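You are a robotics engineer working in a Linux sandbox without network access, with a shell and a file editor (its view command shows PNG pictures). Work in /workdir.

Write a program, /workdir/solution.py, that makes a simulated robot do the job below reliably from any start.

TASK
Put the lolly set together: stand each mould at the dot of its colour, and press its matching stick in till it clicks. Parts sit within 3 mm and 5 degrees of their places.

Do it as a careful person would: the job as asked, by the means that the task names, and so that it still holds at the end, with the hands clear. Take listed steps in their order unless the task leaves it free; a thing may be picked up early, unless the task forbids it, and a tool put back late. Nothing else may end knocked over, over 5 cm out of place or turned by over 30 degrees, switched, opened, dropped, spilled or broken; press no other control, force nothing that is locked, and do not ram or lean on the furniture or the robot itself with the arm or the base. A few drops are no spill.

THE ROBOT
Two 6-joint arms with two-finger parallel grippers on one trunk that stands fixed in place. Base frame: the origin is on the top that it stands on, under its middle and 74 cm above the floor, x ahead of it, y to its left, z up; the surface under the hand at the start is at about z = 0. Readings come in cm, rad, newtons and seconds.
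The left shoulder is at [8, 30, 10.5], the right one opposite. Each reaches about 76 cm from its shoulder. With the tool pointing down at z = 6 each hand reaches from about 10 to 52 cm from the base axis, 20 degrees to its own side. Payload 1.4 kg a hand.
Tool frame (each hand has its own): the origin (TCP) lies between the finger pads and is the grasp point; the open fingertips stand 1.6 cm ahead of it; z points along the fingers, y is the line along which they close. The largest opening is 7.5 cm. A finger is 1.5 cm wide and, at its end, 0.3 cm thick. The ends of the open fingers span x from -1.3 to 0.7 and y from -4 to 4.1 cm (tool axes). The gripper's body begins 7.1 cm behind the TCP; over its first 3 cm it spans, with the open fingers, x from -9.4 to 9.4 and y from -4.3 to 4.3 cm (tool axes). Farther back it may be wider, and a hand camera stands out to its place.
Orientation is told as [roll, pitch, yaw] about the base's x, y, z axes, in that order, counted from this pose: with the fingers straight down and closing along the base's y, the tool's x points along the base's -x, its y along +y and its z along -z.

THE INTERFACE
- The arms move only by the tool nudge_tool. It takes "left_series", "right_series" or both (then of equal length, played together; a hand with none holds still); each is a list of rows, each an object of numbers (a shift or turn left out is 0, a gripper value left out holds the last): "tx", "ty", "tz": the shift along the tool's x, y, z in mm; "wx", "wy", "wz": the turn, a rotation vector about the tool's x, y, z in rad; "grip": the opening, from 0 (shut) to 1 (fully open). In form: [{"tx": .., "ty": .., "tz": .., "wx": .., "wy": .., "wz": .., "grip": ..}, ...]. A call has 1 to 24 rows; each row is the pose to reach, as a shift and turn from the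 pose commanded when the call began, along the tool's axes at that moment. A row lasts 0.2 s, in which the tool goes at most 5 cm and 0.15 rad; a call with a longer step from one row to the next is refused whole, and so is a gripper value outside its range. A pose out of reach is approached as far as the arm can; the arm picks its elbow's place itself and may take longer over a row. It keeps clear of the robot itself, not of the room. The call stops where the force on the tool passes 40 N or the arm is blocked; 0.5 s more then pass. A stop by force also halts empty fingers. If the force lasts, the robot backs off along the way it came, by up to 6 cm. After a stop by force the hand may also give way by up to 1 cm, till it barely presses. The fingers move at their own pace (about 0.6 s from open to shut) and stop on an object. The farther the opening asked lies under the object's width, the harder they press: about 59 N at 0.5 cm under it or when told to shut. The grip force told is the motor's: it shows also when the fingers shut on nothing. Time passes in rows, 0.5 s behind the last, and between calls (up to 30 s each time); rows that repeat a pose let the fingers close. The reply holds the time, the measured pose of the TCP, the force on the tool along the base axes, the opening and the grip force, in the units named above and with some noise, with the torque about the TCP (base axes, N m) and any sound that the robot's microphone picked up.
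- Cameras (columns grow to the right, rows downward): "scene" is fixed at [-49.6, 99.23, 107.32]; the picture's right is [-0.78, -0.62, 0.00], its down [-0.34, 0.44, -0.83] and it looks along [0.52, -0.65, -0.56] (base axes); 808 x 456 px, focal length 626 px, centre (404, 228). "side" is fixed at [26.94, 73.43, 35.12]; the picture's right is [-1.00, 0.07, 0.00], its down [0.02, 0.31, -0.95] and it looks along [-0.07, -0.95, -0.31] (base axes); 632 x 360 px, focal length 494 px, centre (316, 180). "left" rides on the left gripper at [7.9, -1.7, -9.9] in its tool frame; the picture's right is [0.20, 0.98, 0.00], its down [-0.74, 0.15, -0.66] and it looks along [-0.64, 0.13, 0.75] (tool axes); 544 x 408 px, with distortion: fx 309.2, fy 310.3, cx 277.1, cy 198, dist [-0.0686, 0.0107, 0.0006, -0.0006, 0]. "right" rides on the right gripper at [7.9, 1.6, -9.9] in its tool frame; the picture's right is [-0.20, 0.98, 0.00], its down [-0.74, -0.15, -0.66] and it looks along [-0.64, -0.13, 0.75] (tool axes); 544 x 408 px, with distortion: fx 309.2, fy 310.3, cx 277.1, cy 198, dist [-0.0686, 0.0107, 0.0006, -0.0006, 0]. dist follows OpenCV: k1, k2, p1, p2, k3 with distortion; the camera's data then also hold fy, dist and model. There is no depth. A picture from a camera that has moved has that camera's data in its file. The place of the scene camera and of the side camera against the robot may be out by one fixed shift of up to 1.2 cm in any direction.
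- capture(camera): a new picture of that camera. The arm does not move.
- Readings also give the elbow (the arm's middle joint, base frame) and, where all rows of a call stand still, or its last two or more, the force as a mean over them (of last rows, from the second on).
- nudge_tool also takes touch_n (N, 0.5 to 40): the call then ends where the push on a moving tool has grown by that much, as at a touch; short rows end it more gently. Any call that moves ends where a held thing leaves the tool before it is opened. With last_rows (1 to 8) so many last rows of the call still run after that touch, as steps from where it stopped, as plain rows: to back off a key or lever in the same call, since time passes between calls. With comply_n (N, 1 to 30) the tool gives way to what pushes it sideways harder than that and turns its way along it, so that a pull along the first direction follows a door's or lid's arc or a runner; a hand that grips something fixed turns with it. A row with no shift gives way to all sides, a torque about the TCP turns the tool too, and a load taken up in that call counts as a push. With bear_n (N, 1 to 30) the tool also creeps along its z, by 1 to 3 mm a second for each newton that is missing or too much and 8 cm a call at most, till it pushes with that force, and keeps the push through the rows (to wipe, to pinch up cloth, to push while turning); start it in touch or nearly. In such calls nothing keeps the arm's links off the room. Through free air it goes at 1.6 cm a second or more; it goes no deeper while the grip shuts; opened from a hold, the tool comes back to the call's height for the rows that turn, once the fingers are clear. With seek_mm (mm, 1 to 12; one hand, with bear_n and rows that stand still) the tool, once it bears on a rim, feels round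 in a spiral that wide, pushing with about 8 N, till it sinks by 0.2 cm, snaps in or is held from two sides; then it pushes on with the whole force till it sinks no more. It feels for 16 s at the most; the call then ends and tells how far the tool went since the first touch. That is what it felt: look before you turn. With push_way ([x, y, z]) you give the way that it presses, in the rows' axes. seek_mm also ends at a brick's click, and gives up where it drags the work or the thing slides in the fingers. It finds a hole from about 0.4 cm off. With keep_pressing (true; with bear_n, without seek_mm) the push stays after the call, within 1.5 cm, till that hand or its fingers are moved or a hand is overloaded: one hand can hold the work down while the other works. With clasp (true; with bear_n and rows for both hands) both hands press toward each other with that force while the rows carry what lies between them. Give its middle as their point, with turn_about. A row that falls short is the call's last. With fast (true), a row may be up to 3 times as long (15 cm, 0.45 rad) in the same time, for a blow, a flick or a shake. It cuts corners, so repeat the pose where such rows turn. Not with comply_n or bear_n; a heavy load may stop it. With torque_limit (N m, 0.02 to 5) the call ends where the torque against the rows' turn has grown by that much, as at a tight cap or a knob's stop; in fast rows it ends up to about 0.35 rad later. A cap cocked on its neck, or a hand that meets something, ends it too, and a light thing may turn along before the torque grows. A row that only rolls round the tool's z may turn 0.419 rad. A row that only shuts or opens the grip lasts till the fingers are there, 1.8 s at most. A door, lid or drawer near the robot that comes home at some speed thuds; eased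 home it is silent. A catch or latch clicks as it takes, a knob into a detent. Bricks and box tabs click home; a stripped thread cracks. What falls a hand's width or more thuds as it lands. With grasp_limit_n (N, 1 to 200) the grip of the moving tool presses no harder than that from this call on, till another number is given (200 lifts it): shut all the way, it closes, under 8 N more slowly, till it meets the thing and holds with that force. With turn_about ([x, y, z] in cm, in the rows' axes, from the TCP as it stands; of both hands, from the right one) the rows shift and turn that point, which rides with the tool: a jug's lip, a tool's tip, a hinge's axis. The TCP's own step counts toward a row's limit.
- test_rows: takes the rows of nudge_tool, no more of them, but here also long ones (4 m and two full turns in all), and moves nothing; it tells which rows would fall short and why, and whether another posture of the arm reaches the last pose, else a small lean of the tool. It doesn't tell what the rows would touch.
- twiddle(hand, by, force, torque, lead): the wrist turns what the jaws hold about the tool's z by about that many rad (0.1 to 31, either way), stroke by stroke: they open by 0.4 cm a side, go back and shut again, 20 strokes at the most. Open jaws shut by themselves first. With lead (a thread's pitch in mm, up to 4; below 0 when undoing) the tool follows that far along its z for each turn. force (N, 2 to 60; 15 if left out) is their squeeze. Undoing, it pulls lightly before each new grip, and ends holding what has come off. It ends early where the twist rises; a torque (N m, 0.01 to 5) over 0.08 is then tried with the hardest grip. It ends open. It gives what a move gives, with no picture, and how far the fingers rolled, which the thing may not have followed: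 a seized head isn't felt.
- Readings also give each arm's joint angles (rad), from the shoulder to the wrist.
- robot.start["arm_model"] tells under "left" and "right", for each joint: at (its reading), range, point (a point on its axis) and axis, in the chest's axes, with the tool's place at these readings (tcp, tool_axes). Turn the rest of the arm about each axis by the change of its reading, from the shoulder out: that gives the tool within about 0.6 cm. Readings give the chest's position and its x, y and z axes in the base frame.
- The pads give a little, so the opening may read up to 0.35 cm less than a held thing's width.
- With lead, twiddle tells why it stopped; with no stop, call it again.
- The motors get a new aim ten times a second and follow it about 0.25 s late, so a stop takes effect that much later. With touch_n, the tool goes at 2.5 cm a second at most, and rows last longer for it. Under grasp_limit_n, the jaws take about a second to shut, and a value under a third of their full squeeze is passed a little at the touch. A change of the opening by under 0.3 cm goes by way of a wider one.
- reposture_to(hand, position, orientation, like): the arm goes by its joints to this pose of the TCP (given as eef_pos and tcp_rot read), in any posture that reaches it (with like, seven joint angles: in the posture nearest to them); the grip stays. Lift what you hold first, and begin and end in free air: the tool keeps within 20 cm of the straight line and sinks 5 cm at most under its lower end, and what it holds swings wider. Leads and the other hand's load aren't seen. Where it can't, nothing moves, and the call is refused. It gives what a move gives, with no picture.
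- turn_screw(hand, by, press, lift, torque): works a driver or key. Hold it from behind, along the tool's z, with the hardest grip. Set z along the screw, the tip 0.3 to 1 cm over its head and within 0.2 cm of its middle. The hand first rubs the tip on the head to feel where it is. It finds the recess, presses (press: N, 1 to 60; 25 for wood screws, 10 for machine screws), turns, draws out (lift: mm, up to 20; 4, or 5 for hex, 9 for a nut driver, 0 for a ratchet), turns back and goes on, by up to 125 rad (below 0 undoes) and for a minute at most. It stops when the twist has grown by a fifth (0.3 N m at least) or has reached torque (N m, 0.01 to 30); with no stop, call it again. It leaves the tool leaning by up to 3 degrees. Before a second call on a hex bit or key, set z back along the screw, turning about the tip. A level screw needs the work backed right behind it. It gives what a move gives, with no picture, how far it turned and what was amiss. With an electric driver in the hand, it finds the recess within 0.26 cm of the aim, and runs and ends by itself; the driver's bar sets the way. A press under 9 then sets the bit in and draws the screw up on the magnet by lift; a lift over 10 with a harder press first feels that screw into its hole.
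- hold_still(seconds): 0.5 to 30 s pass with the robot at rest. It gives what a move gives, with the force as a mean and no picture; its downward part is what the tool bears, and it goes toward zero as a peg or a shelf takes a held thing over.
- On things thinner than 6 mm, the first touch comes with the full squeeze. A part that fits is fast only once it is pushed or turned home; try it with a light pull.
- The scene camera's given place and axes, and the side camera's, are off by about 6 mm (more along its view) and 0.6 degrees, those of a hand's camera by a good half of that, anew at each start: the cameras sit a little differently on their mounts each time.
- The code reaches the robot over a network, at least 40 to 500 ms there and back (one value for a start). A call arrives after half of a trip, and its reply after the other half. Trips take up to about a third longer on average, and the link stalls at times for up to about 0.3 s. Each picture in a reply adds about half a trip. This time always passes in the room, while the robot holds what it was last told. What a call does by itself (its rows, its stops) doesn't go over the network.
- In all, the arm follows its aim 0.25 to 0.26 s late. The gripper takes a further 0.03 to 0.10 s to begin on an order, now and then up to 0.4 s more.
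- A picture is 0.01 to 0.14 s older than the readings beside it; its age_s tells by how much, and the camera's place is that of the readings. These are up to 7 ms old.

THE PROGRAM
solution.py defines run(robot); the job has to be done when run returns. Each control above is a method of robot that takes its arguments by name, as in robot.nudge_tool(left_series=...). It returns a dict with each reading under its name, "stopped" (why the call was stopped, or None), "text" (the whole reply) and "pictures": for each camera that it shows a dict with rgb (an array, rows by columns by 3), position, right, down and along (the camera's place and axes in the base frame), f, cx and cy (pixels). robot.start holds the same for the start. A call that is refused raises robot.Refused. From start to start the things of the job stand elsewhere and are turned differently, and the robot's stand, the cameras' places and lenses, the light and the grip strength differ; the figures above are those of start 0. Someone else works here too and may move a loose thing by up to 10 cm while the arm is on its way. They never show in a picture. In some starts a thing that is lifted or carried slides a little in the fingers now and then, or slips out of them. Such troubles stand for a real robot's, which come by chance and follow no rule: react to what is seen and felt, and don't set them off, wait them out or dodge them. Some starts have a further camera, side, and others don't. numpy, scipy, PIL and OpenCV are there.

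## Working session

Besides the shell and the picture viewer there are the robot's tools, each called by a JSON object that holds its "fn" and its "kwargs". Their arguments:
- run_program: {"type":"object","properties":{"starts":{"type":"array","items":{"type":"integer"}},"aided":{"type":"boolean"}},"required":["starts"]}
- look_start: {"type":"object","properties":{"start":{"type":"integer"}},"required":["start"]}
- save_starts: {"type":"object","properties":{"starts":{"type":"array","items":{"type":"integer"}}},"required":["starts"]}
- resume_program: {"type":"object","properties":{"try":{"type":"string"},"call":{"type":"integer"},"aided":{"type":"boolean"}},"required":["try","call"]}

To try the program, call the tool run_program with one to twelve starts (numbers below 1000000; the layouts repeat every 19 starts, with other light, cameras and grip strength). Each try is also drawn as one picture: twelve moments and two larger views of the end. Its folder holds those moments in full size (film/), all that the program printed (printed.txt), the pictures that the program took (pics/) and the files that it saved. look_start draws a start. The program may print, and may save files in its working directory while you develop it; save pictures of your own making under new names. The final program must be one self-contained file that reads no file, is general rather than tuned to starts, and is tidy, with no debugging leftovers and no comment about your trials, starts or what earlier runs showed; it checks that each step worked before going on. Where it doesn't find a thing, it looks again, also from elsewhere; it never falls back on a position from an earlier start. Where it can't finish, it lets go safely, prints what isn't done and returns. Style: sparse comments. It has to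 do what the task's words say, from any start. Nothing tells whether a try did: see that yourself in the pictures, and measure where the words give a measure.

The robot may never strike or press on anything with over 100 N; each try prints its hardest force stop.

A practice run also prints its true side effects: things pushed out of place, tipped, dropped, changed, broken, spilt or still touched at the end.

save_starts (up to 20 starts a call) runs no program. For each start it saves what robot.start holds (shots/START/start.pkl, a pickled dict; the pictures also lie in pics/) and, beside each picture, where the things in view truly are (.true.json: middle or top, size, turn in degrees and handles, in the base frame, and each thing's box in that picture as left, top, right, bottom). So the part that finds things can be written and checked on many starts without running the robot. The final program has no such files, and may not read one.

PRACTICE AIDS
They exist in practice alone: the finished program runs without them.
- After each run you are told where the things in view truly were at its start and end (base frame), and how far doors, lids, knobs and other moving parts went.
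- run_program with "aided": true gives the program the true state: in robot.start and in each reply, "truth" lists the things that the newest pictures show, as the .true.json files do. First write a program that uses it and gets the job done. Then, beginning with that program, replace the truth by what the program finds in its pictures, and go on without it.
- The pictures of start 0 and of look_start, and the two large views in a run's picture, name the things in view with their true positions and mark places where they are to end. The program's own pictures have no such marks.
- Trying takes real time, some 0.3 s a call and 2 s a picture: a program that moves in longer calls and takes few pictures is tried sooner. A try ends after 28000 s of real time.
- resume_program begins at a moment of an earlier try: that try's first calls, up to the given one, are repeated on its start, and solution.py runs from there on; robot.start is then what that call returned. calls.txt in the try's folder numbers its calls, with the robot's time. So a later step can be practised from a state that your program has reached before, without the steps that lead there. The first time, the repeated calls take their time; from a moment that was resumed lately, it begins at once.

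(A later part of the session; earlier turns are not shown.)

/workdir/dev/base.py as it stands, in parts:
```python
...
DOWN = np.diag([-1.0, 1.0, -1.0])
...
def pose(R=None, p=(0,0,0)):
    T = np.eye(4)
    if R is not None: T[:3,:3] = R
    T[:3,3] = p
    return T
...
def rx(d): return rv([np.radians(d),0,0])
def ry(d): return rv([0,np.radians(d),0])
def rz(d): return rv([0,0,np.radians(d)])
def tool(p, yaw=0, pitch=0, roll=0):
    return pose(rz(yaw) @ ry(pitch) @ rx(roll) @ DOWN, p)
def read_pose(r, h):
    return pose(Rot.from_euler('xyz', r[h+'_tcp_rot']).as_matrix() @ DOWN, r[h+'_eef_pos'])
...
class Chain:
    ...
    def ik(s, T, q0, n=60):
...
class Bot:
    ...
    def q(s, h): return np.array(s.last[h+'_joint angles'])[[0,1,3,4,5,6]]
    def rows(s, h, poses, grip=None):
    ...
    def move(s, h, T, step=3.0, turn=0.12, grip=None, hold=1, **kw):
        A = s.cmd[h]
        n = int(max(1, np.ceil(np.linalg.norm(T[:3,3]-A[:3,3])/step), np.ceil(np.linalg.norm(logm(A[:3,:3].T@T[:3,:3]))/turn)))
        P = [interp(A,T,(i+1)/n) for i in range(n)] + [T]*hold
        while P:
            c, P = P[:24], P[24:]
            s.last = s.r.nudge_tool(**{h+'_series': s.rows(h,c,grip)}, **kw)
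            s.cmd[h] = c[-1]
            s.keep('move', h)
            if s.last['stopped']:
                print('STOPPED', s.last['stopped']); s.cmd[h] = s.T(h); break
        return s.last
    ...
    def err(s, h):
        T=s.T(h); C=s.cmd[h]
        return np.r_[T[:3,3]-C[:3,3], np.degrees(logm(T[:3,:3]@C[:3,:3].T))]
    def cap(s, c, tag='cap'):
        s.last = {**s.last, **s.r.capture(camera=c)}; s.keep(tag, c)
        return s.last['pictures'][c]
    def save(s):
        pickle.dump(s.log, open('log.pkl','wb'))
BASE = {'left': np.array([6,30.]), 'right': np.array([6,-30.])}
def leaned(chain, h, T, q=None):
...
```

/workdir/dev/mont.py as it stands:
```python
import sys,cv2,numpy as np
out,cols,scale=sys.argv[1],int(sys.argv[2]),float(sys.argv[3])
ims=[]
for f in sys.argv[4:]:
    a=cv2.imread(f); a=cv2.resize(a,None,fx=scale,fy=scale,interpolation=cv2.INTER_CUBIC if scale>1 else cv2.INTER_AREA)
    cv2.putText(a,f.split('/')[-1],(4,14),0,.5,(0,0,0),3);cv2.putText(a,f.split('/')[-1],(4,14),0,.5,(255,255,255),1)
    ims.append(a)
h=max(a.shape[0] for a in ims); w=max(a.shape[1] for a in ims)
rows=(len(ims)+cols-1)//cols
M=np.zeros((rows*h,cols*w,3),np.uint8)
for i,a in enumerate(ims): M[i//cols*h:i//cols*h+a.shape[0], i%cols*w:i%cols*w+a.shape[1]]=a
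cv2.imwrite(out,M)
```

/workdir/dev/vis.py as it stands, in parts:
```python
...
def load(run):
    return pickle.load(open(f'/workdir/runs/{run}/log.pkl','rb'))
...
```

View /workdir/v/a.png

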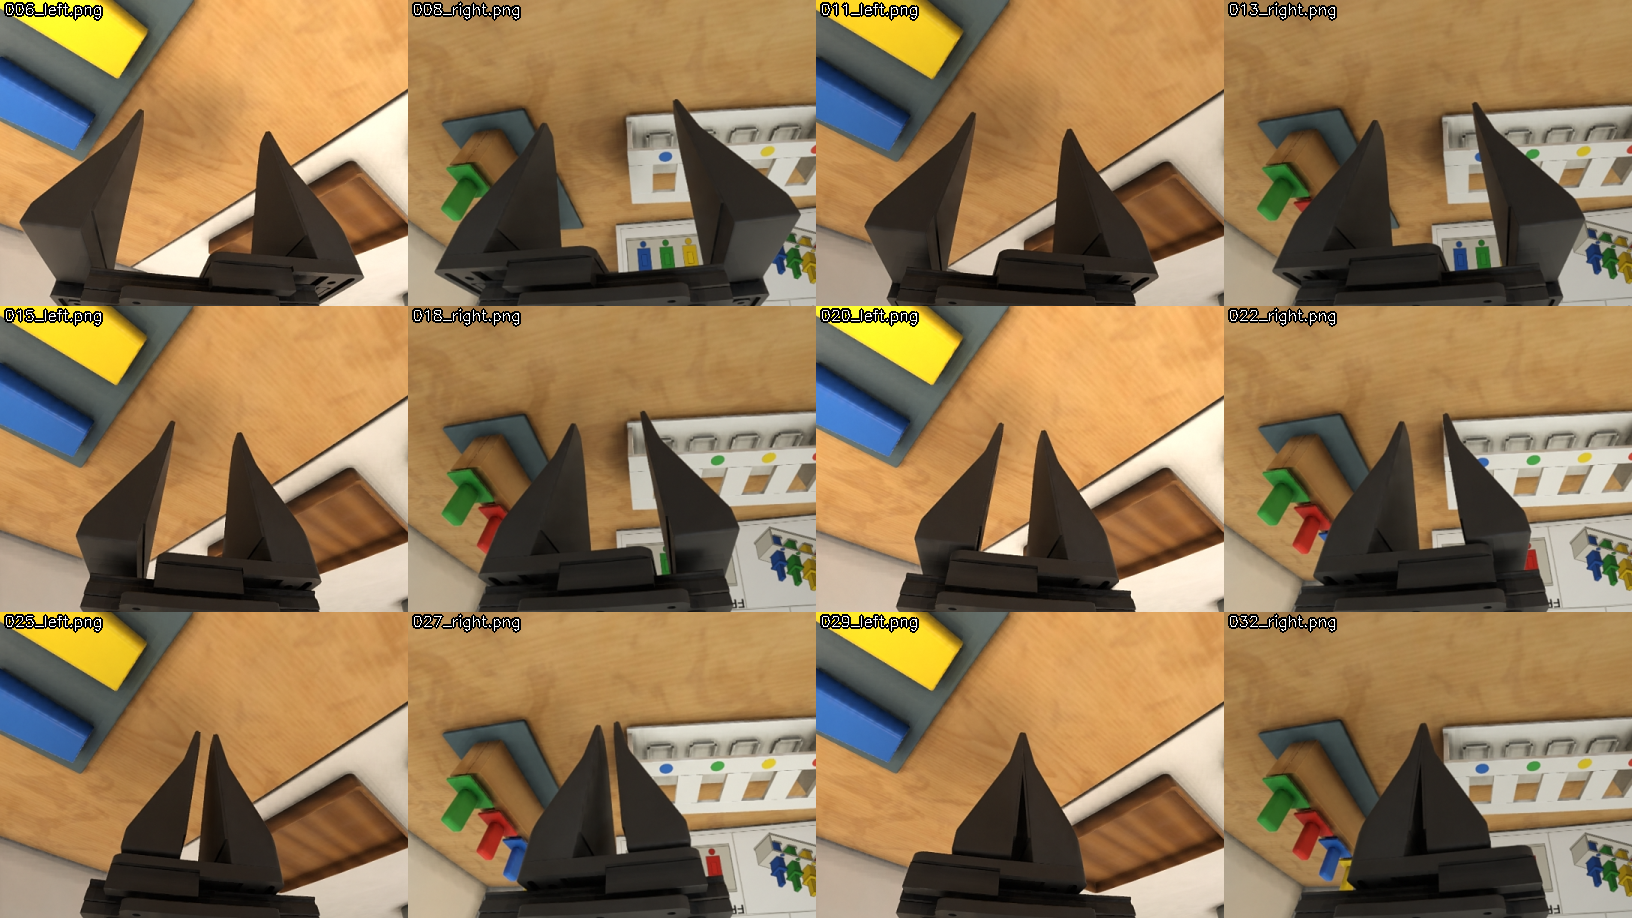

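```bash
cd /workdir/dev; python3 - <<'EOF'
from vis import *
s=1
L=load(f'004_start{s}'); st=pickle.load(open(f'../shots/{s}/start.pkl','rb')); c=Chain(st,'right')
for j in (0,5):
    D=[d for d in L if d['tag']=='step%d'%j]
    for d in D:
        T=read_pose(d,'right'); C=d['cmd']['right']
        print(j, d['time'], np.round((T[:3,3]-C[:3,3])*10,1), np.round((d['qc']-c.ik(T,d['qc'])[0])*1000), d['right_wrist_force'])
EOF
```

```text
0 43.9 [-0.  -0.   0.2] [ 4.  9. -9. 10.  8.  3.] [-2.5, -0.6, -0.8]
0 44.9 [-0.1  0.   0. ] [ -0.  10. -11.  11.   1.   2.] [-1.6, -1.4, -0.1]
0 45.9 [-0.3 -0.7  0.6] [ 3. 10. -9.  7.  2.  1.] [-0.3, -1.0, 0.1]
0 46.8 [-0.7 -0.3  0.5] [ 1.  8. -8.  5.  3.  3.] [-4.7, -2.1, -2.2]
0 47.8 [-0.  -1.1  0.7] [ 4.  8. -7.  5.  2.  2.] [-0.5, -1.0, -0.1]
0 48.8 [-0.3 -1.2  1. ] [ 4.  9. -7.  4.  2.  1.] [0.0, 0.2, 0.2]
0 49.8 [-0.4 -1.   0.9] [ 4.  8. -5.  3.  3.  2.] [-2.2, -1.6, -0.5]
0 50.7 [-0.7 -0.7  1.1] [ 2.  5. -2. -1.  2.  1.] [-2.1, -1.2, 0.4]
0 51.7 [-0.8  0.2  0.3] [-1.  4. -3.  1.  3.  2.] [-2.5, -0.7, -1.4]
0 52.7 [-0.6  0.3  0.6] [-1.  4. -3.  1.  2.  0.] [-0.4, 0.0, 0.1]
0 53.6 [-0.6  0.8  0.4] [-2.  3. -2.  2.  2.  2.] [0.0, 0.5, -0.3]
0 54.6 [-0.8  0.7  0.4] [-2.  4. -3.  2.  2.  2.] [-1.4, -0.4, -0.1]
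0 55.6 [-1.   0.9  0.5] [-3.  5. -4.  2.  3.  2.] [-0.7, 0.6, 0.1]
0 56.5 [-0.8  1.3  0.2] [-4.  4. -3.  3.  3.  1.] [-0.4, -0.1, 0.3]
0 57.6 [-0.8  0.8  0.1] [-3.  4. -4.  3.  2.  3.] [-0.7, 0.3, -0.4]
0 58.7 [-0.7  1.1  0.3] [-3.  4. -3.  3.  3.  3.] [-0.1, 0.4, 0.5]
0 59.7 [-1.   1.3  0.3] [-4.  4. -3.  3.  3.  3.] [-0.2, 0.5, 0.5]
0 60.7 [-1.   1.3  0.1] [-4.  4. -5.  4.  3.  3.] [-0.1, 0.9, 0.6]
0 61.7 [-0.7  1.  -0.1] [-3.  4. -5.  5.  3.  3.] [-0.4, 0.6, 0.1]
0 62.7 [-0.9  1.1  0.3] [-3.  4. -4.  3.  3.  2.] [0.3, 0.6, -0.2]
0 63.7 [-1.1  0.8  0.4] [-4.  5. -4.  2.  1.  1.] [-1.6, -0.9, -1.4]
0 64.7 [-0.6  0.3  0.4] [-1.  4. -3.  2.  1. -0.] [-0.7, 0.0, 0.4]
0 65.6 [-0.3 -0.1  0.3] [ 1.  4. -4.  3.  2. -0.] [-1.6, -0.1, 0.1]
0 66.6 [-0.  -0.5  0.3] [ 3.  4. -3.  2.  2. -0.] [-0.5, -0.7, 0.1]
0 67.6 [ 0.  -0.5  0.3] [ 3.  4. -3.  3.  3.  1.] [-0.4, -0.2, 0.6]
0 68.5 [ 0.1 -0.7  0.3] [ 4.  4. -4.  3.  3. -0.] [-0.6, -0.5, -0.7]
0 69.5 [ 0.4 -0.9  0.2] [ 4.  5. -4.  5.  1.  1.] [1.5, -0.7, 0.3]
0 70.5 [ 0.6 -1.2  0.4] [ 6.  3. -2.  2.  3.  1.] [1.0, 0.6, -0.2]
5 180.6 [-0.9  0.   0.5] [ 1.  1.  0. -3.  5.  5.] [-0.7, -0.7, -0.7]
5 181.7 [-0.8 -0.1  0.5] [-1.  1.  1. -3.  1.  2.] [-2.3, -1.8, -1.1]
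5 182.6 [-0.6 -0.2  0.5] [-0.  1.  0. -2.  0.  2.] [-0.9, 0.0, -0.5]
5 183.6 [-0.6 -0.4  0.5] [-0.  1.  0. -2.  0.  7.] [-0.6, 0.6, -0.8]
5 184.6 [-0.5 -0.5  0.4] [-0.  1.  0. -2.  0.  8.] [-0.7, -0.1, -0.6]
5 185.5 [-0.5 -0.7  0.4] [ 1.  1.  1. -3.  1.  9.] [-0.7, 0.4, 0.3]
5 186.5 [-0.2 -0.7  0.1] [ 1.  1. -1. -1.  0.  8.] [0.2, -0.5, -0.6]
5 187.5 [-0.2 -0.4  0.1] [ 1.  0. -0. -1.  0.  4.] [-0.1, -0.1, -0.2]
5 188.4 [-0.4 -0.2  0.2] [ 0.  1. -0. -1.  0.  1.] [-1.9, -0.6, -0.3]
5 189.4 [-0.4  0.1  0.2] [-0.  1. -0. -1.  0. -3.] [-0.7, 0.1, -0.6]
5 190.4 [-0.3  0.3  0.2] [ 0.  1. -0. -0.  2. -2.] [-0.2, -0.1, 0.2]
5 191.4 [-0.4 -0.6  0.1] [ 3.  0. -1. -2.  1. -5.] [-3.0, 0.4, -1.2]
5 192.3 [-0.7  0.4  0.3] [-1.  1.  0. -3.  1. -8.] [-1.2, -0.4, -0.6]
5 193.3 [-0.3  0.2  0.3] [ 1.  0.  1. -2.  3. -6.] [0.1, 0.0, 1.1]
5 194.3 [-0.2  0.2  0.1] [ 1. -0.  0. -1.  3. -6.] [0.8, 1.3, 1.0]
5 195.2 [-0.3  0.3  0.1] [ 1.  0. -0. -1.  3. -5.] [-0.5, 0.1, 0.5]
5 196.2 [-0.2 -0.1  0.3] [ 2. -0.  1. -2.  2. -5.] [0.7, -1.0, 0.6]
5 197.2 [-0.4  0.3  0.3] [ 1.  0.  0. -2.  3. -7.] [0.4, 0.3, 0.5]
5 198.2 [-0.3  0.1  0.3] [ 1. -0.  1. -3.  1. -7.] [0.3, 0.2, 0.1]
5 199.2 [-0.5  0.5  0.3] [-1. -0.  1. -3.  1. -8.] [1.0, 1.3, -0.1]
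5 200.2 [-0.4 -0.2  0.1] [ 1.  1. -1. -2.  1. -6.] [-0.2, 0.9, -0.1]
5 201.1 [-0.7 -0.2  0.2] [ 1.  1. -1. -2.  1. -2.] [0.4, -0.6, -0.7]
5 202.1 [-0.8 -0.2  0.2] [-0.  1. -1. -2.  1.  1.] [-1.6, -0.9, -0.7]
5 203.1 [-0.7 -0.4  0.2] [-0.  1. -1. -2.  1.  5.] [-0.7, -1.5, -1.1]
5 204.0 [-0.7 -0.5  0.2] [ 0.  1. -1. -2.  1.  5.] [-1.2, -0.3, -0.2]
5 205.0 [-0.6 -0.5  0.2] [ 0.  1. -1. -2.  1.  6.] [-0.9, -0.2, -0.5]
5 205.9 [-0.4 -0.4  0.1] [ 0. -0.  0. -2.  1.  6.] [-1.2, -0.9, -0.5]
5 206.9 [-0.2 -0.4  0.1] [ 1. -0.  0. -1.  3.  9.] [0.3, -0.1, -0.5]
```

```bash
cd /workdir; cat > dev/e3.py <<'EOF'
def run(robot):
    b = Bot(robot)
    ch = {h: Chain(robot.start,h) for h in BASE}
    tr = {t['name']:t for t in robot.start['truth']}
    def go(h,T,**k):
        T=leaned(ch[h],h,T)
        r=b.move(h,T,**k); print(h, T[:3,3], 'err', b.err(h), 'F', r[h+'_wrist_force'], r[h+'_gripper_width'], r[h+'_finger_force'])
    s=tr['red lolly stick']; c=np.array(s['centre']); y=s['yaw']+90
    go('right', tool([20,-50,18],0))
    go('right', tool([c[0],c[1],17],y),grip=.45); b.cap('right')
    go('right', tool([c[0],c[1],14],y)); b.cap('right')
    go('right', tool([c[0],c[1],10.3],y),step=1); b.cap('right')
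    b.move('right',b.cmd['right'],grip=0,hold=4); b.cap('right'); print(b.last['text'])
    go('right', tool([c[0],c[1],17.5],y),step=1); b.cap('right')
    go('right', tool([24,-25,19],0)); b.cap('right')
    go('right', tool([24,-2,17],0))
    go('left', tool([33,20,15],-45))
    go('left', tool([24,5,12],-90,-25)); b.cap('left'); b.cap('right')
    go('right', tool([24,-2,17],45)); b.cap('left')
    go('right', tool([24,-2,17],90)); b.cap('left')
    go('right', tool([24,-6,17],0,0,50)); b.cap('left')
    go('right', tool([24,-6,17],0,0,80)); b.cap('left')
    go('right', tool([24,-2,17],0))
    go('right', tool([24,-25,19],0))
    m=tr['green lolly mould']; c=np.array(m['centre']); y=m['yaw']
    d=rz(y)@[1,0,0]
    p=c-2.0*d
    go('left', tool([p[0],p[1],12],y,-20)); b.cap('left')
    go('left', tool([p[0],p[1],7],y,-20)); b.cap('left')
    go('left', tool([p[0],p[1],2.9],y,-20),step=1); b.cap('left')
    b.move('left',b.cmd['left'],grip=0,hold=4); b.cap('left'); print(b.last['text'])
    go('left', tool([p[0],p[1],10],y,-20),step=2); b.cap('left')
    go('left', tool([27,5,15],-90,-60)); b.cap('left')
    go('right', tool([27,-9,22],0,0,50)); b.cap('right')
    go('right', tool([33,-6,22],0,0,50)); b.cap('right')
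    go('right', tool([33,-7,18],0,0,65)); b.cap('right'); b.cap('scene')
    b.save()
EOF
cat dev/base.py dev/e3.py > solution.py
```

```text
(no output)
```

{"fn": "run_program", "kwargs": {"starts": [4], "aided": true}}

```text
start 4: the program ran to its end; ended at 48 s after 47 calls; force stops 0; side effects: lolly stick red is still touched; picture: runs/005_start4/film.png
truly, at the start (base frame, cm): lolly stand middle [34.3, -13.0, 3.2], turned -72.0 degrees; red lolly mould middle [37.2, 8.4, 2.0], turned -96.0 degrees; yellow lolly mould middle [28.6, 21.8, 2.0], turned -96.0 degrees; green lolly mould middle [27.2, 9.5, 2.0], turned -96.0 degrees; blue lolly mould middle [38.5, 20.8, 2.0], turned -96.0 degrees; red lolly stick middle [33.7, -47.4, 7.0], turned -81.0 degrees; yellow lolly stick middle [46.0, -45.6, 7.0], turned -81.0 degrees; green lolly stick middle [27.6, -48.4, 7.0], turned -81.0 degrees; blue lolly stick middle [39.9, -46.5, 7.0], turned -81.0 degrees; mould board middle [32.9, 15.1, 0.4], turned -96.0 degrees; stick board middle [36.8, -47.0, 3.4], turned -81.0 degrees; wooden tray middle [40.0, 62.2, 1.3], turned -90.0 degrees; folded green t-shirt middle [11.6, 60.8, 3.0], turned -89.0 degrees; folded green t-shirt middle [12.1, 61.3, 1.0], turned -91.0 degrees
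truly, at the end (base frame, cm): lolly stand middle [34.3, -13.0, 3.2], turned -72.0 degrees; red lolly mould middle [37.2, 8.4, 2.0], turned -96.0 degrees; yellow lolly mould middle [28.6, 21.8, 2.0], turned -96.0 degrees; green lolly mould middle [27.2, 9.5, 2.0], turned -96.0 degrees; blue lolly mould middle [38.5, 20.8, 2.0], turned -96.0 degrees; red lolly stick middle [42.6, 0.2, 13.4], turned -144.0 degrees; yellow lolly stick middle [46.0, -45.6, 7.0], turned -81.0 degrees; green lolly stick middle [27.6, -48.4, 7.0], turned -81.0 degrees; blue lolly stick middle [39.9, -46.5, 7.0], turned -81.0 degrees; mould board middle [32.9, 15.1, 0.4], turned -96.0 degrees; lolly set leaflet middle [59.2, -13.7, 13.3], turned -86.0 degrees
right [ 20. -50.  18.] err [-0.03  -0.11  -0.52   0.585  0.575  0.069] F [-0.7, -0.7, -0.9] 7.52 0.1
right [ 33.7 -47.4  17. ] err [-0.21  -0.11   0.14  -0.114 -0.391 -0.198] F [-3.4, 0.4, -0.6] 3.33 0.3
right [ 33.7 -47.4  14. ] err [-0.07  -0.24   0.39  -0.486 -0.598 -0.122] F [-0.4, -0.8, 0.2] 3.33 0.1
right [ 33.7 -47.4  10.3] err [-0.05  -0.18   0.17  -0.265 -0.158 -0.119] F [0.2, -0.5, 0.6] 3.33 0.1
taken
right [ 33.7 -47.4  17.5] err [-0.1    0.01  -0.52   0.45   0.816 -0.004] F [-0.6, 0.2, -0.3] 1.11 51.8
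right [ 24. -25.  19.] err [ 0.17  -0.08  -0.05   0.137  0.086  0.163] F [1.8, -0.5, 0.4] 1.11 52.1
right [24. -2. 17.] err [-0.05  -0.32   0.14  -0.043 -0.416  0.062] F [-2.0, -1.9, -1.6] 1.11 51.6
left [33. 20. 15.] err [ 0.19  -0.01  -0.18  -0.082  0.243  0.424] F [2.3, -0.7, 0.7] 7.52 0.0
left [24.  5. 12.] err [ 4.45   7.16   1.4   11.906  4.911 21.868] F [1.2, -1.2, 1.2] 7.52 0.0
right [24. -2. 17.] err [ -0.09   -0.24    0.08    0.493   3.922 -44.146] F [1.3, 0.3, -0.2] 1.11 52.2
right [24. -2. 17.] err [ -0.09   -0.24    0.08    3.38    4.844 -89.039] F [-0.9, -0.8, -0.5] 1.11 51.7
right [24. -6. 17.] err [ -2.56    3.82   -0.04  -16.77    2.376 -58.986] F [0.9, 1.1, 1.1] 1.11 52.0
right [24. -6. 17.] err [ -2.54    3.9     0.07  -16.5     2.582 -59.067] F [0.3, -0.1, 0.6] 1.11 51.8
right [24. -2. 17.] err [  0.08    1.19   -0.71   -3.812  -4.126 -58.667] F [-2.3, -1.8, -0.3] 1.11 51.4
right [ 24. -25.  19.] err [ -3.51   21.98   -2.61   -0.605  -0.038 -58.306] F [0.9, 1.0, 0.6] 1.11 51.6
left [27.409 11.489 12.   ] err [ 1.731  7.751  2.26  11.568  5.149 21.211] F [0.3, -0.2, -0.8] 7.52 0.2
left [27.409 11.489  7.   ] err [ 1.171  8.671  2.7   11.568  5.149 21.211] F [3.0, -0.6, 0.5] 7.52 0.0
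left [27.409 11.489  2.9  ] err [ 0.671  9.371  2.91  11.365  4.848 21.277] F [0.1, -0.7, 0.0] 7.52 0.1
taken
left [27.409 11.489 10.   ] err [ 1.611  8.221  2.61  11.008  4.396 21.142] F [-1.8, 2.2, -0.5] 0.0 39.8
left [27.  5. 15.] err [ 4.4    7.63   1.3   11.934  4.834 21.116] F [1.9, -0.5, 1.8] 0.0 39.8
right [27. -9. 22.] err [  8.48   11.83   -2.66   -1.29    0.107 -58.674] F [0.2, 1.9, 0.0] 1.11 52.6
right [33. -6. 22.] err [  7.72    4.93   -2.82   -1.551   0.254 -58.674] F [-2.6, -1.1, -1.7] 1.11 51.5
right [33. -7. 18.] err [  7.31    5.67   -2.73   -1.029   0.302 -58.499] F [0.9, 1.5, 0.0] 1.11 52.4
```

```bash
cd /workdir/dev; python3 - <<'EOF'
from vis import *
L=load('005_start4')
known=set(L[0])
for i,d in enumerate(L):
    if d['tag']=='move':
        ex=[l for l in d['text'].split('\n') if not l.startswith(('left_','right_','time','chest'))]
        print(i,d['h'],d['stopped'],ex)
EOF
python3 mont.py ../v/a.png 4 0.75 $(ls ../runs/005_start4/pics/*_{right,left}.png | grep -v /000_ | sort | head -12)
```

```text
0 right None ["right joints allow a turn about the tool's z of: [3.142, -1.222]"]
1 right None ["right joints allow a turn about the tool's z of: [2.793, -1.396]"]
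3 right None ["right joints allow a turn about the tool's z of: [2.793, -1.396]"]
5 right None ["right joints allow a turn about the tool's z of: [2.793, -1.396]"]
7 right None ["right joints allow a turn about the tool's z of: [2.793, -1.396]"]
9 right None ["right joints allow a turn about the tool's z of: [2.793, -1.396]"]
11 right None ["right joints allow a turn about the tool's z of: [1.745, -2.269]"]
13 right None ["right joints allow a turn about the tool's z of: [1.047, -3.142]"]
14 left None ["left joints allow a turn about the tool's z of: [1.745, -2.618]"]
15 left None ['left hand out of reach, approached as far as the arm can: row 5 (row 5: the arm would meet the other arm; short by 1.7 cm and 0.087 rad)', "left joints allow a turn about the tool's z of: [0.0, -2.793]"]
18 right None ['right hand out of reach, approached as far as the arm can: row 1 (row 1: the arm would meet the other arm; short by 0.0 cm and 0.087 rad)', "right joints allow a turn about the tool's z of: [1.047, 0.0]"]
20 right None ['right hand out of reach, approached as far as the arm can: row 1 (row 1: the arm would meet the other arm; short by 0.1 cm and 0.105 rad)', "right joints allow a turn about the tool's z of: [1.047, 0.0]"]
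22 right None ['right hand out of reach, approached as far as the arm can: row 11 (row 11: joint 6 at its end (1 is at the shoulder); short by 0.4 cm and 0.14 rad)', "right joints allow a turn about the tool's z of: [0.0, -4.363]"]
24 right None ["right joints allow a turn about the tool's z of: [0.175, -4.189]"]
26 right None ['right hand out of reach, approached as far as the arm can: row 11 (row 11: joint 4 at its end (1 is at the shoulder); short by 0.4 cm and 0.122 rad)', "right joints allow a turn about the tool's z of: [0.0, -0.175]"]
27 right None ['right hand out of reach, approached as far as the arm can: row 2 (row 2: joint 4, 6 at its end (1 is at the shoulder); short by 1.0 cm and 0.017 rad)', "right joints allow a turn about the tool's z of: [0.0, -0.524]"]
28 left None ["left joints allow a turn about the tool's z of: [1.222, -3.142]"]
30 left None ["left joints allow a turn about the tool's z of: [1.222, -3.142]"]
32 left None ["left joints allow a turn about the tool's z of: [1.222, -3.142]"]
34 left None ["left joints allow a turn about the tool's z of: [1.222, -3.142]"]
36 left None ["left joints allow a turn about the tool's z of: [1.222, -3.142]"]
38 left None ["left joints allow a turn about the tool's z of: [1.396, -2.793]"]
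40 right None ["right joints allow a turn about the tool's z of: [0.175, -3.84]"]
42 right None ["right joints allow a turn about the tool's z of: [0.349, -3.665]"]
44 right None ["right joints allow a turn about the tool's z of: [0.349, -3.665]"]
```

View /workdir/v/a.png

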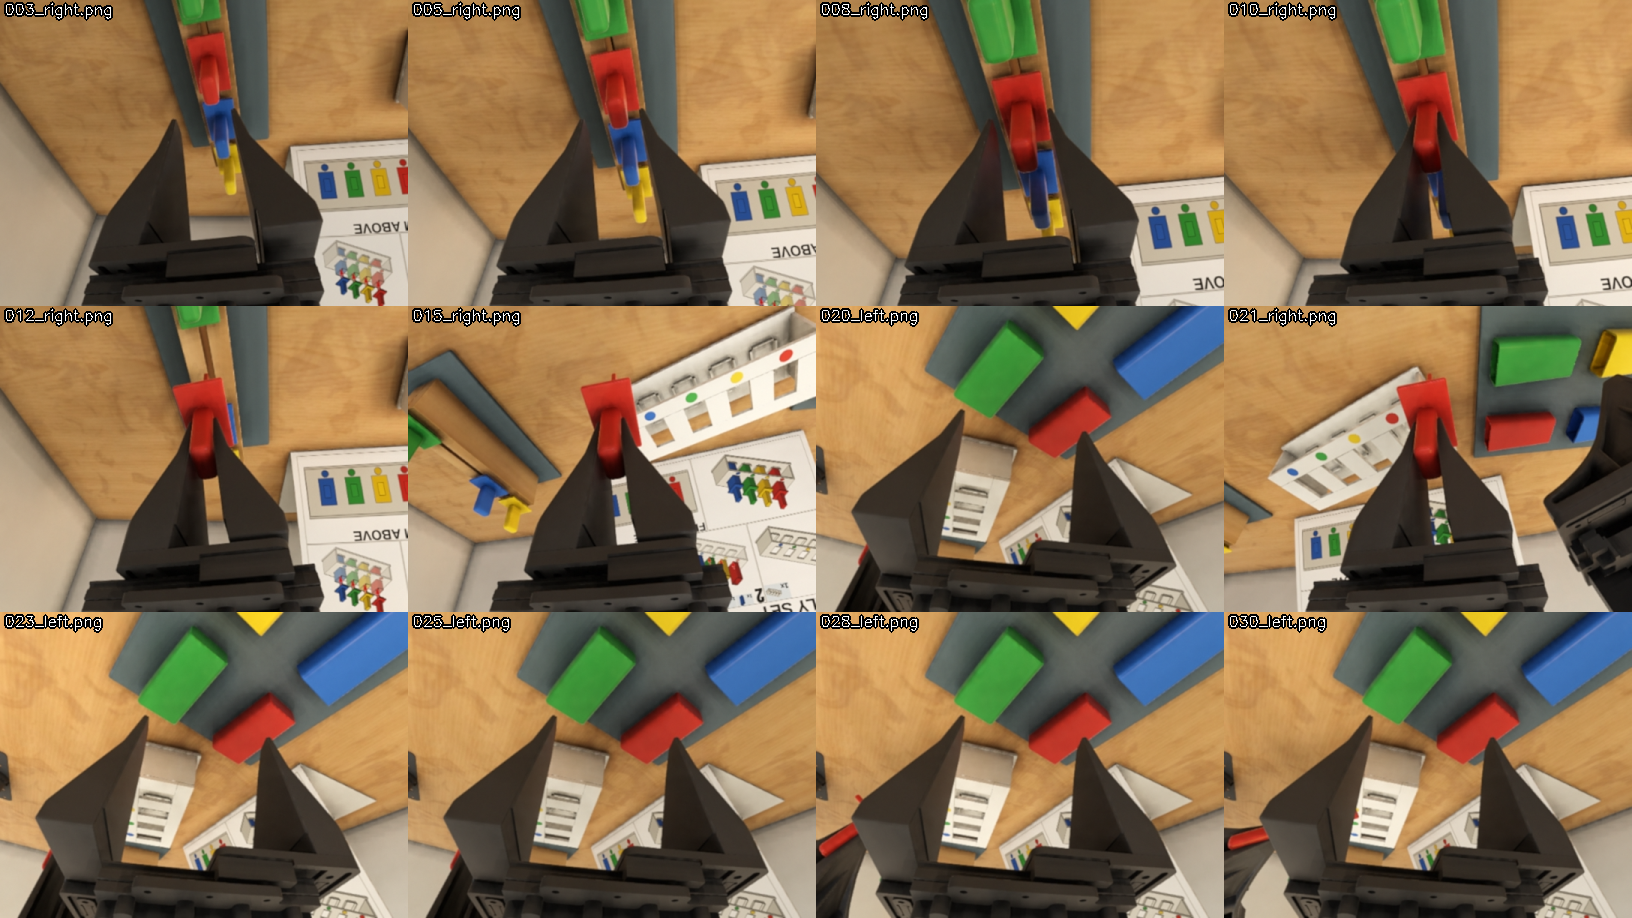

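```bash
cd /workdir; python3 - <<'EOF'
s=open('dev/base.py').read()
s=s.replace("""            if s.last['stopped']:
                print('STOPPED', s.last['stopped']); s.cmd[h] = s.T(h); break""","""            ex=[l for l in s.last['text'].split('\\n') if not l.startswith(('left_','right_','time','chest')) and 'joints allow' not in l]
            if ex: print('   ',ex)
            if s.last['stopped'] or 'out of reach' in s.last['text']:
                print('STOPPED', s.last['stopped']); s.cmd[h] = s.T(h); break""")
open('dev/base.py','w').write(s)
EOF
cat > dev/e4.py <<'EOF'
def hand_poses(p, beta, gamma, dl=6.4, dr=0.6, yaw=0):
    M = pose(rz(yaw)@rx(90-gamma), p)
    R = M @ pose(DOWN, [0,0,-dr])
    Lt = M @ pose(rx(-90) @ rz(-90)@ry(-beta)@DOWN, [0,0.6,-dl])
    return M, Lt, R
def run(robot):
    b = Bot(robot)
    ch = {h: Chain(robot.start,h) for h in BASE}
    def go(h,T,**k):
        T=leaned(ch[h],h,T)
        r=b.move(h,T,**k); print(h, T[:3,3], 'err', b.err(h), 'F', r[h+'_wrist_force'], r[h+'_gripper_width'], r[h+'_finger_force'])
    go('right', tool([20,-50,18],0))
    go('right', tool([24,-25,19],0),grip=.6)
    go('right', tool([28,-12,20],0,0,45))
    go('left', tool([30,15,18],-90,-45),grip=.6)
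    for beta in (0,15,30):
      for gamma in (20,35,50):
        for dr in (0.6,):
            M,Lt,R = hand_poses([28,-2,18],beta,gamma,dr=dr)
            r=robot.test_rows(left_series=b.rows('left',[Lt,Lt,Lt,Lt,Lt,Lt]), right_series=b.rows('right',[R@pose(None,[0,0,-d]) for d in (6,3,2,1,0,-1)]))
            print(beta,gamma,dr,[(ch[h].ik(T,b.q(h))) for h,T in (('left',Lt),('right',R))], r['text'])
    print(r)
EOF
cat dev/base.py dev/e4.py > solution.py
```

```text
(no output)
```

{"fn": "run_program", "kwargs": {"starts": [4], "aided": true}}

```text
start 4: the program ran to its end; ended at 11 s after 13 calls; force stops 0; side effects: none; picture: runs/006_start4/film.png
truly, at the start (base frame, cm): lolly stand middle [34.3, -13.0, 3.2], turned -72.0 degrees; red lolly mould middle [37.2, 8.4, 2.0], turned -96.0 degrees; yellow lolly mould middle [28.6, 21.8, 2.0], turned -96.0 degrees; green lolly mould middle [27.2, 9.5, 2.0], turned -96.0 degrees; blue lolly mould middle [38.5, 20.8, 2.0], turned -96.0 degrees; red lolly stick middle [33.7, -47.4, 7.0], turned -81.0 degrees; yellow lolly stick middle [46.0, -45.6, 7.0], turned -81.0 degrees; green lolly stick middle [27.6, -48.4, 7.0], turned -81.0 degrees; blue lolly stick middle [39.9, -46.5, 7.0], turned -81.0 degrees; mould board middle [32.9, 15.1, 0.4], turned -96.0 degrees; stick board middle [36.8, -47.0, 3.4], turned -81.0 degrees; wooden tray middle [40.0, 62.2, 1.3], turned -90.0 degrees; folded green t-shirt middle [11.6, 60.8, 3.0], turned -89.0 degrees; folded green t-shirt middle [12.1, 61.3, 1.0], turned -91.0 degrees
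truly, at the end (base frame, cm): lolly stand middle [34.3, -13.0, 3.2], turned -72.0 degrees; red lolly mould middle [37.2, 8.4, 2.0], turned -96.0 degrees; yellow lolly mould middle [28.6, 21.8, 2.0], turned -96.0 degrees; green lolly mould middle [27.2, 9.5, 2.0], turned -96.0 degrees; blue lolly mould middle [38.5, 20.8, 2.0], turned -96.0 degrees; red lolly stick middle [33.7, -47.4, 7.0], turned -81.0 degrees; yellow lolly stick middle [46.0, -45.6, 7.0], turned -81.0 degrees; green lolly stick middle [27.6, -48.4, 7.0], turned -81.0 degrees; blue lolly stick middle [39.9, -46.5, 7.0], turned -81.0 degrees; mould board middle [32.9, 15.1, 0.4], turned -96.0 degrees; lolly set leaflet middle [59.2, -13.7, 13.3], turned -86.0 degrees; stick board middle [36.8, -47.0, 3.4], turned -81.0 degrees
0.054, 1.753, 0.898, 1.007, 0.718]), np.float64(1.1106130549434868e-05))] every row is in reach
30 20 0.6 [(array([ 0.625, -0.165,  1.978,  0.719,  0.9  , -0.728]), np.float64(9.152184380755375e-06)), (array([ 0.455, -0.076,  2.237,  0.101,  0.566,  0.961]), np.float64(2.6920818878078035e-06))] every row is in reach
30 35 0.6 [(array([ 0.541, -0.248,  2.271,  0.284,  0.681, -0.613]), np.float64(0.0003043556350195561)), (array([ 0.513, -0.034,  1.991,  0.574,  0.776,  0.776]), np.float64(4.913191776365483e-06))] every row is in reach
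30 50 0.6 [(array([ 0.493, -0.212,  2.566, -0.427,  0.52 , -0.313]), np.float64(2.402711750737177e-05)), (array([0.59 , 0.054, 1.753, 0.898, 1.007, 0.718]), np.float64(1.1106130549434868e-05))] every row is in reach
{'stopped': None, 'text': 'every row is in reach', 'every row is in reach': '', 'truth': [{'name': 'lolly stand', 'centre': [34.3, -13.0, 3.2], 'size': [23.6, 10.0, 6.3], 'yaw': -72.0, 'tilt': 0, 'foot_top_z': [0.0, 6.3]}, {'name': 'red lolly mould', 'centre': [37.2, 8.4, 2.0], 'size': [2.6, 4.8, 8.8], 'yaw': -96.0, 'tilt': 89, 'foot_top_z': [0.6, 3.4]}, {'name': 'yellow lolly mould', 'centre': [28.6, 21.8, 2.0], 'size': [2.6, 4.8, 8.8], 'yaw': -96.0, 'tilt': 89, 'foot_top_z': [0.6, 3.4]}, {'name': 'green lolly mould', 'centre': [27.2, 9.5, 2.0], 'size': [2.6, 4.8, 8.8], 'yaw': -96.0, 'tilt': 89, 'foot_top_z': [0.6, 3.4]}, {'name': 'blue lolly mould', 'centre': [38.5, 20.8, 2.0], 'size': [2.6, 4.8, 8.8], 'yaw': -96.0, 'tilt': 89, 'foot_top_z': [0.6, 3.4]}, {'name': 'red lolly stick', 'centre': [33.7, -47.4, 7.0], 'size': [3.0, 5.2, 10.3], 'yaw': -81.0, 'tilt': 0, 'foot_top_z': [1.8, 12.1]}, {'name': 'yellow lolly stick', 'centre': [46.0, -45.6, 7.0], 'size': [3.0, 5.2, 10.3], 'yaw': -81.0, 'tilt': 0, 'foot_top_z': [1.8, 12.1]}, {'name': 'green lolly stick', 'centre': [27.6, -48.4, 7.0], 'size': [3.0, 5.2, 10.3], 'yaw': -81.0, 'tilt': 0, 'foot_top_z': [1.8, 12.1]}, {'name': 'blue lolly stick', 'centre': [39.9, -46.5, 7.0], 'size': [3.0, 5.2, 10.3], 'yaw': -81.0, 'tilt': 0, 'foot_top_z': [1.8, 12.1]}, {'name': 'mould board', 'centre': [32.9, 15.1, 0.4], 'size': [24.0, 22.0, 0.8], 'yaw': -96.0, 'tilt': 0, 'foot_top_z': [0.0, 0.8]}, {'name': 'lolly set leaflet', 'centre': [59.2, -13.7, 13.3], 'size': [42.0, 19.3, 26.5], 'yaw': -86.0, 'tilt': 0, 'foot_top_z': [0.0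, 26.5]}, {'name': 'stick board', 'centre': [36.8, -47.0, 3.4], 'size': [12.0, 27.0, 6.8], 'yaw': -81.0, 'tilt': 0, 'foot_top_z': [0.0, 6.8]}], 'pictures': {}}
```

```bash
cd /workdir; cat runs/006_start4/printed.txt | cut -c1-700
```

```text
right [ 20. -50.  18.] err [-0.05  -0.13  -0.47   0.642  0.46   0.072] F [-0.9, -0.5, -1.1] 7.52 0.1
right [ 24. -25.  19.] err [-0.32   0.    -0.22  -0.033  0.602  0.198] F [-1.9, -1.1, -0.4] 4.49 0.3
right [ 28. -12.  20.] err [ 0.06  -0.25   0.2   -0.195 -0.802 -0.001] F [1.9, -1.4, 0.5] 4.49 0.0
left [30. 15. 18.] err [ 0.37   0.04   0.01   0.482 -0.079  0.585] F [1.6, 0.3, 0.7] 4.52 0.1
0 20 0.6 [(array([ 0.834,  0.149,  1.502,  1.228,  1.339, -0.706]), np.float64(0.00019286353983013357)), (array([ 0.455, -0.076,  2.237,  0.101,  0.566,  0.961]), np.float64(2.6920818878078035e-06))] every row is in reach
0 35 0.6 [(array([ 0.75 , -0.013,  1.795,  0.914,  1.138, -0.722]), np.float64(6.640743955707691e-05)), (array([ 0.513, -0.034,  1.991,  0.574,  0.776,  0.776]), np.float64(4.913191776365483e-06))] every row is in reach
0 50 0.6 [(array([ 0.672, -0.125,  2.064,  0.564,  0.928, -0.679]), np.float64(3.0135628770462646e-05)), (array([0.59 , 0.054, 1.753, 0.898, 1.007, 0.718]), np.float64(1.1106130549434868e-05))] every row is in reach
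15 20 0.6 [(array([ 0.734, -0.024,  1.743,  0.984,  1.131, -0.737]), np.float64(4.491839689681065e-05)), (array([ 0.455, -0.076,  2.237,  0.101,  0.566,  0.961]), np.float64(2.6920818878078035e-06))] every row is in reach
15 35 0.6 [(array([ 0.644, -0.151,  2.03 ,  0.642,  0.911, -0.708]), np.float64(1.3502297251256547e-05)), (array([ 0.513, -0.034,  1.991,  0.574,  0.776,  0.776]), np.float64(4.913191776365483e-06))] every row is in reach
15 50 0.6 [(array([ 0.574, -0.216,  2.307,  0.189,  0.706, -0.579]), np.float64(4.8185122172898e-06)), (array([0.59 , 0.054, 1.753, 0.898, 1.007, 0.718]), np.float64(1.1106130549434868e-05))] every row is in reach
30 20 0.6 [(array([ 0.625, -0.165,  1.978,  0.719,  0.9  , -0.728]), np.float64(9.152184380755375e-06)), (array([ 0.455, -0.076,  2.237,  0.101,  0.566,  0.961]), np.float64(2.6920818878078035e-06))] every row is in reach
30 35 0.6 [(array([ 0.541, -0.248,  2.271,  0.284,  0.681, -0.613]), np.float64(0.0003043556350195561)), (array([ 0.513, -0.034,  1.991,  0.574,  0.776,  0.776]), np.float64(4.913191776365483e-06))] every row is in reach
30 50 0.6 [(array([ 0.493, -0.212,  2.566, -0.427,  0.52 , -0.313]), np.float64(2.402711750737177e-05)), (array([0.59 , 0.054, 1.753, 0.898, 1.007, 0.718]), np.float64(1.1106130549434868e-05))] every row is in reach
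{'stopped': None, 'text': 'every row is in reach', 'every row is in reach': '', 'truth': [{'name': 'lolly stand', 'centre': [34.3, -13.0, 3.2], 'size': [23.6, 10.0, 6.3], 'yaw': -72.0, 'tilt': 0, 'foot_top_z': [0.0, 6.3]}, {'name': 'red lolly mould', 'centre': [37.2, 8.4, 2.0], 'size': [2.6, 4.8, 8.8], 'yaw': -96.0, 'tilt': 89, 'foot_top_z': [0.6, 3.4]}, {'name': 'yellow lolly mould', 'centre': [28.6, 21.8, 2.0], 'size': [2.6, 4.8, 8.8], 'yaw': -96.0, 'tilt': 89, 'foot_top_z': [0.6, 3.4]}, {'name': 'green lolly mould', 'centre': [27.2, 9.5, 2.0], 'size': [2.6, 4.8, 8.8], 'yaw': -96.0, 'tilt': 89, 'foot_top_z': [0.6, 3.4]}, {'name': 'blue lolly mould', 'centre': [38.5, 20.8, 2.0], 'size': [2.
```

```bash
cd /workdir; cat > dev/e5.py <<'EOF'
def hand_poses(p, beta, gamma, dl=6.4, dr=0.6, yaw=0):
    M = pose(rz(yaw)@rx(90-gamma), p)
    R = M @ pose(DOWN, [0,0,-dr])
    Lt = M @ pose(rx(-90) @ rz(-90)@ry(-beta)@DOWN, [0,0.6,-dl])
    return M, Lt, R
def run(robot):
    b = Bot(robot)
    ch = {h: Chain(robot.start,h) for h in BASE}
    tr = {t['name']:t for t in robot.start['truth']}
    def go(h,T,**k):
        T=leaned(ch[h],h,T)
        r=b.move(h,T,**k); print(h, T[:3,3], 'err', b.err(h), 'F', r[h+'_wrist_force'], r[h+'_gripper_width'], r[h+'_finger_force'])
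    def grip(h,g):
        r=b.move(h,b.cmd[h],grip=g,hold=4); print(h,'grip',b.err(h),r[h+'_wrist_force'], r[h+'_gripper_width'], r[h+'_finger_force'])
    go('right', tool([20,-50,18],0))
    go('right', tool([24,-25,19],0),grip=.6)
    m=tr['red lolly mould']; c=np.array(m['centre']); y=m['yaw']
    d=rz(y)@[1,0,0]
    p=c-2.0*d
    go('left', tool([p[0],p[1],12],y,-15)); b.cap('left')
    go('left', tool([p[0],p[1],7],y,-15)); b.cap('left')
    go('left', tool([p[0],p[1],2.7],y,-15),step=1); b.cap('left')
    grip('left',0); b.cap('left')
    go('left', tool([p[0],p[1],10],y,-15),step=2); b.cap('left')
    M,Lt,R = hand_poses([28,-2,18],15,35)
    go('left',Lt); b.cap('left')
    go('right',R@pose(None,[0,0,-10])); b.cap('right')
    go('right',R@pose(None,[5,0,-6])); b.cap('right')
    go('right',R@pose(None,[0,0,-4])); b.cap('right'); b.cap('left')
    go('right',R,step=1); b.cap('right'); b.cap('left')
    grip('right',0); b.cap('right'); b.cap('left')
    grip('left',1); b.cap('right'); b.cap('scene')
    go('left',Lt@pose(None,[2,0,-6])); b.cap('right'); b.cap('left')
    go('left',tool([30,18,16],-90,-35))
    s=tr['lolly stand']; S=pose(rz(s['yaw']),[*s['centre'][:2],0])
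    p=ap(S,[-7.8,0,0]); y=s['yaw']+90
    go('right',tool([p[0],p[1],17],y)); b.cap('right');b.cap('left')
    go('right',tool([p[0],p[1],15],y)); b.cap('right')
    go('right',tool([p[0],p[1],12],y),step=.5); b.cap('right')
    go('right',tool([p[0],p[1],9],y),step=.5); b.cap('right')
    go('right',tool([p[0],p[1],8.4],y),step=.5); b.cap('right')
    grip('right',.5); b.cap('right')
    go('right',tool([p[0],p[1],15],y)); b.cap('right')
    s=tr['red lolly stick']; c=np.array(s['centre']); ys=s['yaw']+90
    go('right', tool([28,-30,18],0))
    go('right', tool([c[0],c[1],17],ys),grip=.45)
    go('right', tool([c[0],c[1],10.3],ys),step=1)
    grip('right',0)
    go('right', tool([c[0],c[1],17.5],ys),step=1)
    go('right', tool([24,-25,19],0))
    go('right', tool([26,-2,17],0))
    go('left', tool([26,13,12],-90,-10)); b.cap('left')
    go('right', tool([26,-2,17],0,0,45)); b.cap('left')
    go('right', tool([26,-2,17],0,0,75)); b.cap('left')
    go('right', tool([26,-2,17],70,0,0)); b.cap('left')
    go('right', tool([26,-2,17],70,-50,0)); b.cap('left')
    go('left',tool([30,18,16],-90,-35))
    go('right',tool([p[0],p[1],19],y)); b.cap('right')
    go('right',tool([p[0],p[1],15],y)); b.cap('right')
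    b.save()
def ap(T, P): return np.asarray(P,float) @ T[:3,:3].T + T[:3,3]
EOF
cat dev/base.py dev/e5.py > solution.py
```

```text
(no output)
```

{"fn": "run_program", "kwargs": {"starts": [4], "aided": true}}

```text
start 4: the program ran to its end; ended at 79 s after 71 calls; force stops 0; side effects: lolly stick red is still touched; picture: runs/007_start4/film.png
truly, at the start (base frame, cm): lolly stand middle [34.3, -13.0, 3.2], turned -72.0 degrees; red lolly mould middle [37.2, 8.4, 2.0], turned -96.0 degrees; yellow lolly mould middle [28.6, 21.8, 2.0], turned -96.0 degrees; green lolly mould middle [27.2, 9.5, 2.0], turned -96.0 degrees; blue lolly mould middle [38.5, 20.8, 2.0], turned -96.0 degrees; red lolly stick middle [33.7, -47.4, 7.0], turned -81.0 degrees; yellow lolly stick middle [46.0, -45.6, 7.0], turned -81.0 degrees; green lolly stick middle [27.6, -48.4, 7.0], turned -81.0 degrees; blue lolly stick middle [39.9, -46.5, 7.0], turned -81.0 degrees; mould board middle [32.9, 15.1, 0.4], turned -96.0 degrees; stick board middle [36.8, -47.0, 3.4], turned -81.0 degrees; wooden tray middle [40.0, 62.2, 1.3], turned -90.0 degrees; folded green t-shirt middle [11.6, 60.8, 3.0], turned -89.0 degrees; folded green t-shirt middle [12.1, 61.3, 1.0], turned -91.0 degrees
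truly, at the end (base frame, cm): lolly stand middle [34.3, -13.0, 3.2], turned -72.0 degrees; red lolly mould middle [31.1, -7.8, 9.9], turned -73.0 degrees; yellow lolly mould middle [28.6, 21.8, 2.0], turned -96.0 degrees; green lolly mould middle [27.2, 9.5, 2.0], turned -96.0 degrees; blue lolly mould middle [38.5, 20.8, 2.0], turned -96.0 degrees; red lolly stick middle [31.9, -4.6, 11.8], turned -70.0 degrees; yellow lolly stick middle [46.0, -45.6, 7.0], turned -81.0 degrees; green lolly stick middle [27.6, -48.4, 7.0], turned -81.0 degrees; blue lolly stick middle [39.8, -46.5, 7.0], turned -81.0 degrees; mould board middle [32.9, 15.1, 0.4], turned -96.0 degrees; lolly set leaflet middle [59.2, -13.7, 13.3], turned -86.0 degrees; stick board middle [36.8, -47.0, 3.4], turned -81.0 degrees
  -0.009 -0.525  0.776  0.713  0.248] F [0.6, -0.1, -2.2] 7.46 0.0
left [30. 18. 16.] err [-0.07  -0.16  -0.06  -0.18   0.234 -0.062] F [-0.9, 0.3, -1.1] 7.46 0.1
right [31.89  -5.582 17.   ] err [-0.09  -0.078  0.05   0.443 -0.062 -0.479] F [-2.3, -2.4, 0.9] 2.47 52.1
right [31.89  -5.582 15.   ] err [-0.05  -0.028  0.42   0.651 -0.328 -0.436] F [0.1, 0.2, 2.3] 2.47 52.2
right [31.89  -5.582 12.   ] err [-0.08  -0.008  3.28   3.339 -3.256 -0.103] F [0.3, -0.5, 15.1] 2.47 52.2
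right [31.89  -5.582  9.   ] err [-0.39  -0.288  5.8    4.657 -4.045 -0.434] F [1.2, -1.6, 27.6] 2.47 52.2
right [31.89  -5.582  8.4  ] err [-0.43  -0.308  6.21   4.93  -3.958 -0.421] F [1.0, -3.6, 30.3] 2.47 51.8
right grip [-0.28  -0.178  0.55  -0.009  0.96  -0.183] [1.6, 0.1, 4.4] 3.82 1.7
right [31.89  -5.582 15.   ] err [ 0.1   -0.078 -0.66  -0.619  1.01  -0.256] F [-0.9, 0.4, -0.6] 3.77 0.0
right [ 28. -30.  18.] err [ 0.26   0.08  -0.07  -0.286 -0.011  0.152] F [2.1, -0.2, 1.1] 3.77 0.1
right [ 33.7 -47.4  17. ] err [ 0.08   0.22   0.11  -0.158 -0.109  0.032] F [0.0, 1.3, -1.5] 3.41 0.0
right [ 33.7 -47.4  10.3] err [ 0.02   0.04   0.43  -0.504 -0.485 -0.178] F [-0.7, 0.5, 0.9] 3.41 0.0
right grip [ 0.05   0.02   0.38  -0.73  -0.521 -0.122] [0.4, 0.9, 1.2] 1.12 51.6
right [ 33.7 -47.4  17.5] err [ 0.16   0.12  -0.53   0.449  0.816  0.11 ] F [-0.4, -0.5, -1.2] 1.12 51.5
right [ 24. -25.  19.] err [ 0.34  -0.07  -0.14   0.364  0.029  0.309] F [2.2, -0.3, 0.7] 1.11 51.8
right [26. -2. 17.] err [ 0.07  -0.24  -0.11   0.123 -0.598  0.072] F [-2.6, -2.0, -1.4] 1.11 51.7
left [26. 13. 12.] err [-0.09   0.05  -0.05  -0.428  0.395 -0.083] F [-1.2, 0.8, -1.1] 7.46 0.1
right [26. -2. 17.] err [ 0.     0.03  -0.32  -0.825  0.001 -0.115] F [0.4, 1.5, 0.9] 1.11 52.0
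right [26. -2. 17.] err [ 0.12   0.07  -0.23  -0.401  0.    -0.115] F [1.2, 1.7, 0.8] 1.11 52.1
    ['right hand out of reach, approached as far as the arm can: row 13 (row 13: the arm would meet the other arm; short by 0.0 cm and 0.087 rad)']
STOPPED None
right [26. -2. 17.] err [0. 0. 0. 0. 0. 0.] F [-2.9, -4.1, -2.9] 1.11 52.2
right [26. -2. 17.] err [ 0.01   0.13  -0.06  -1.062  0.544  0.247] F [0.3, 1.5, 0.8] 1.11 51.8
left [30. 18. 16.] err [-0.07   0.15  -0.15   0.221  0.188  0.029] F [-1.6, 0.9, -0.7] 7.46 0.1
right [31.89  -5.582 19.   ] err [-0.28   0.182  0.12  -0.33  -0.314  1.239] F [-2.2, -1.8, -2.4] 1.11 52.2
right [31.89  -5.582 15.   ] err [ 0.08   0.682  0.65   1.284 -0.959  0.629] F [-0.7, 1.5, 0.9] 1.11 51.5
```

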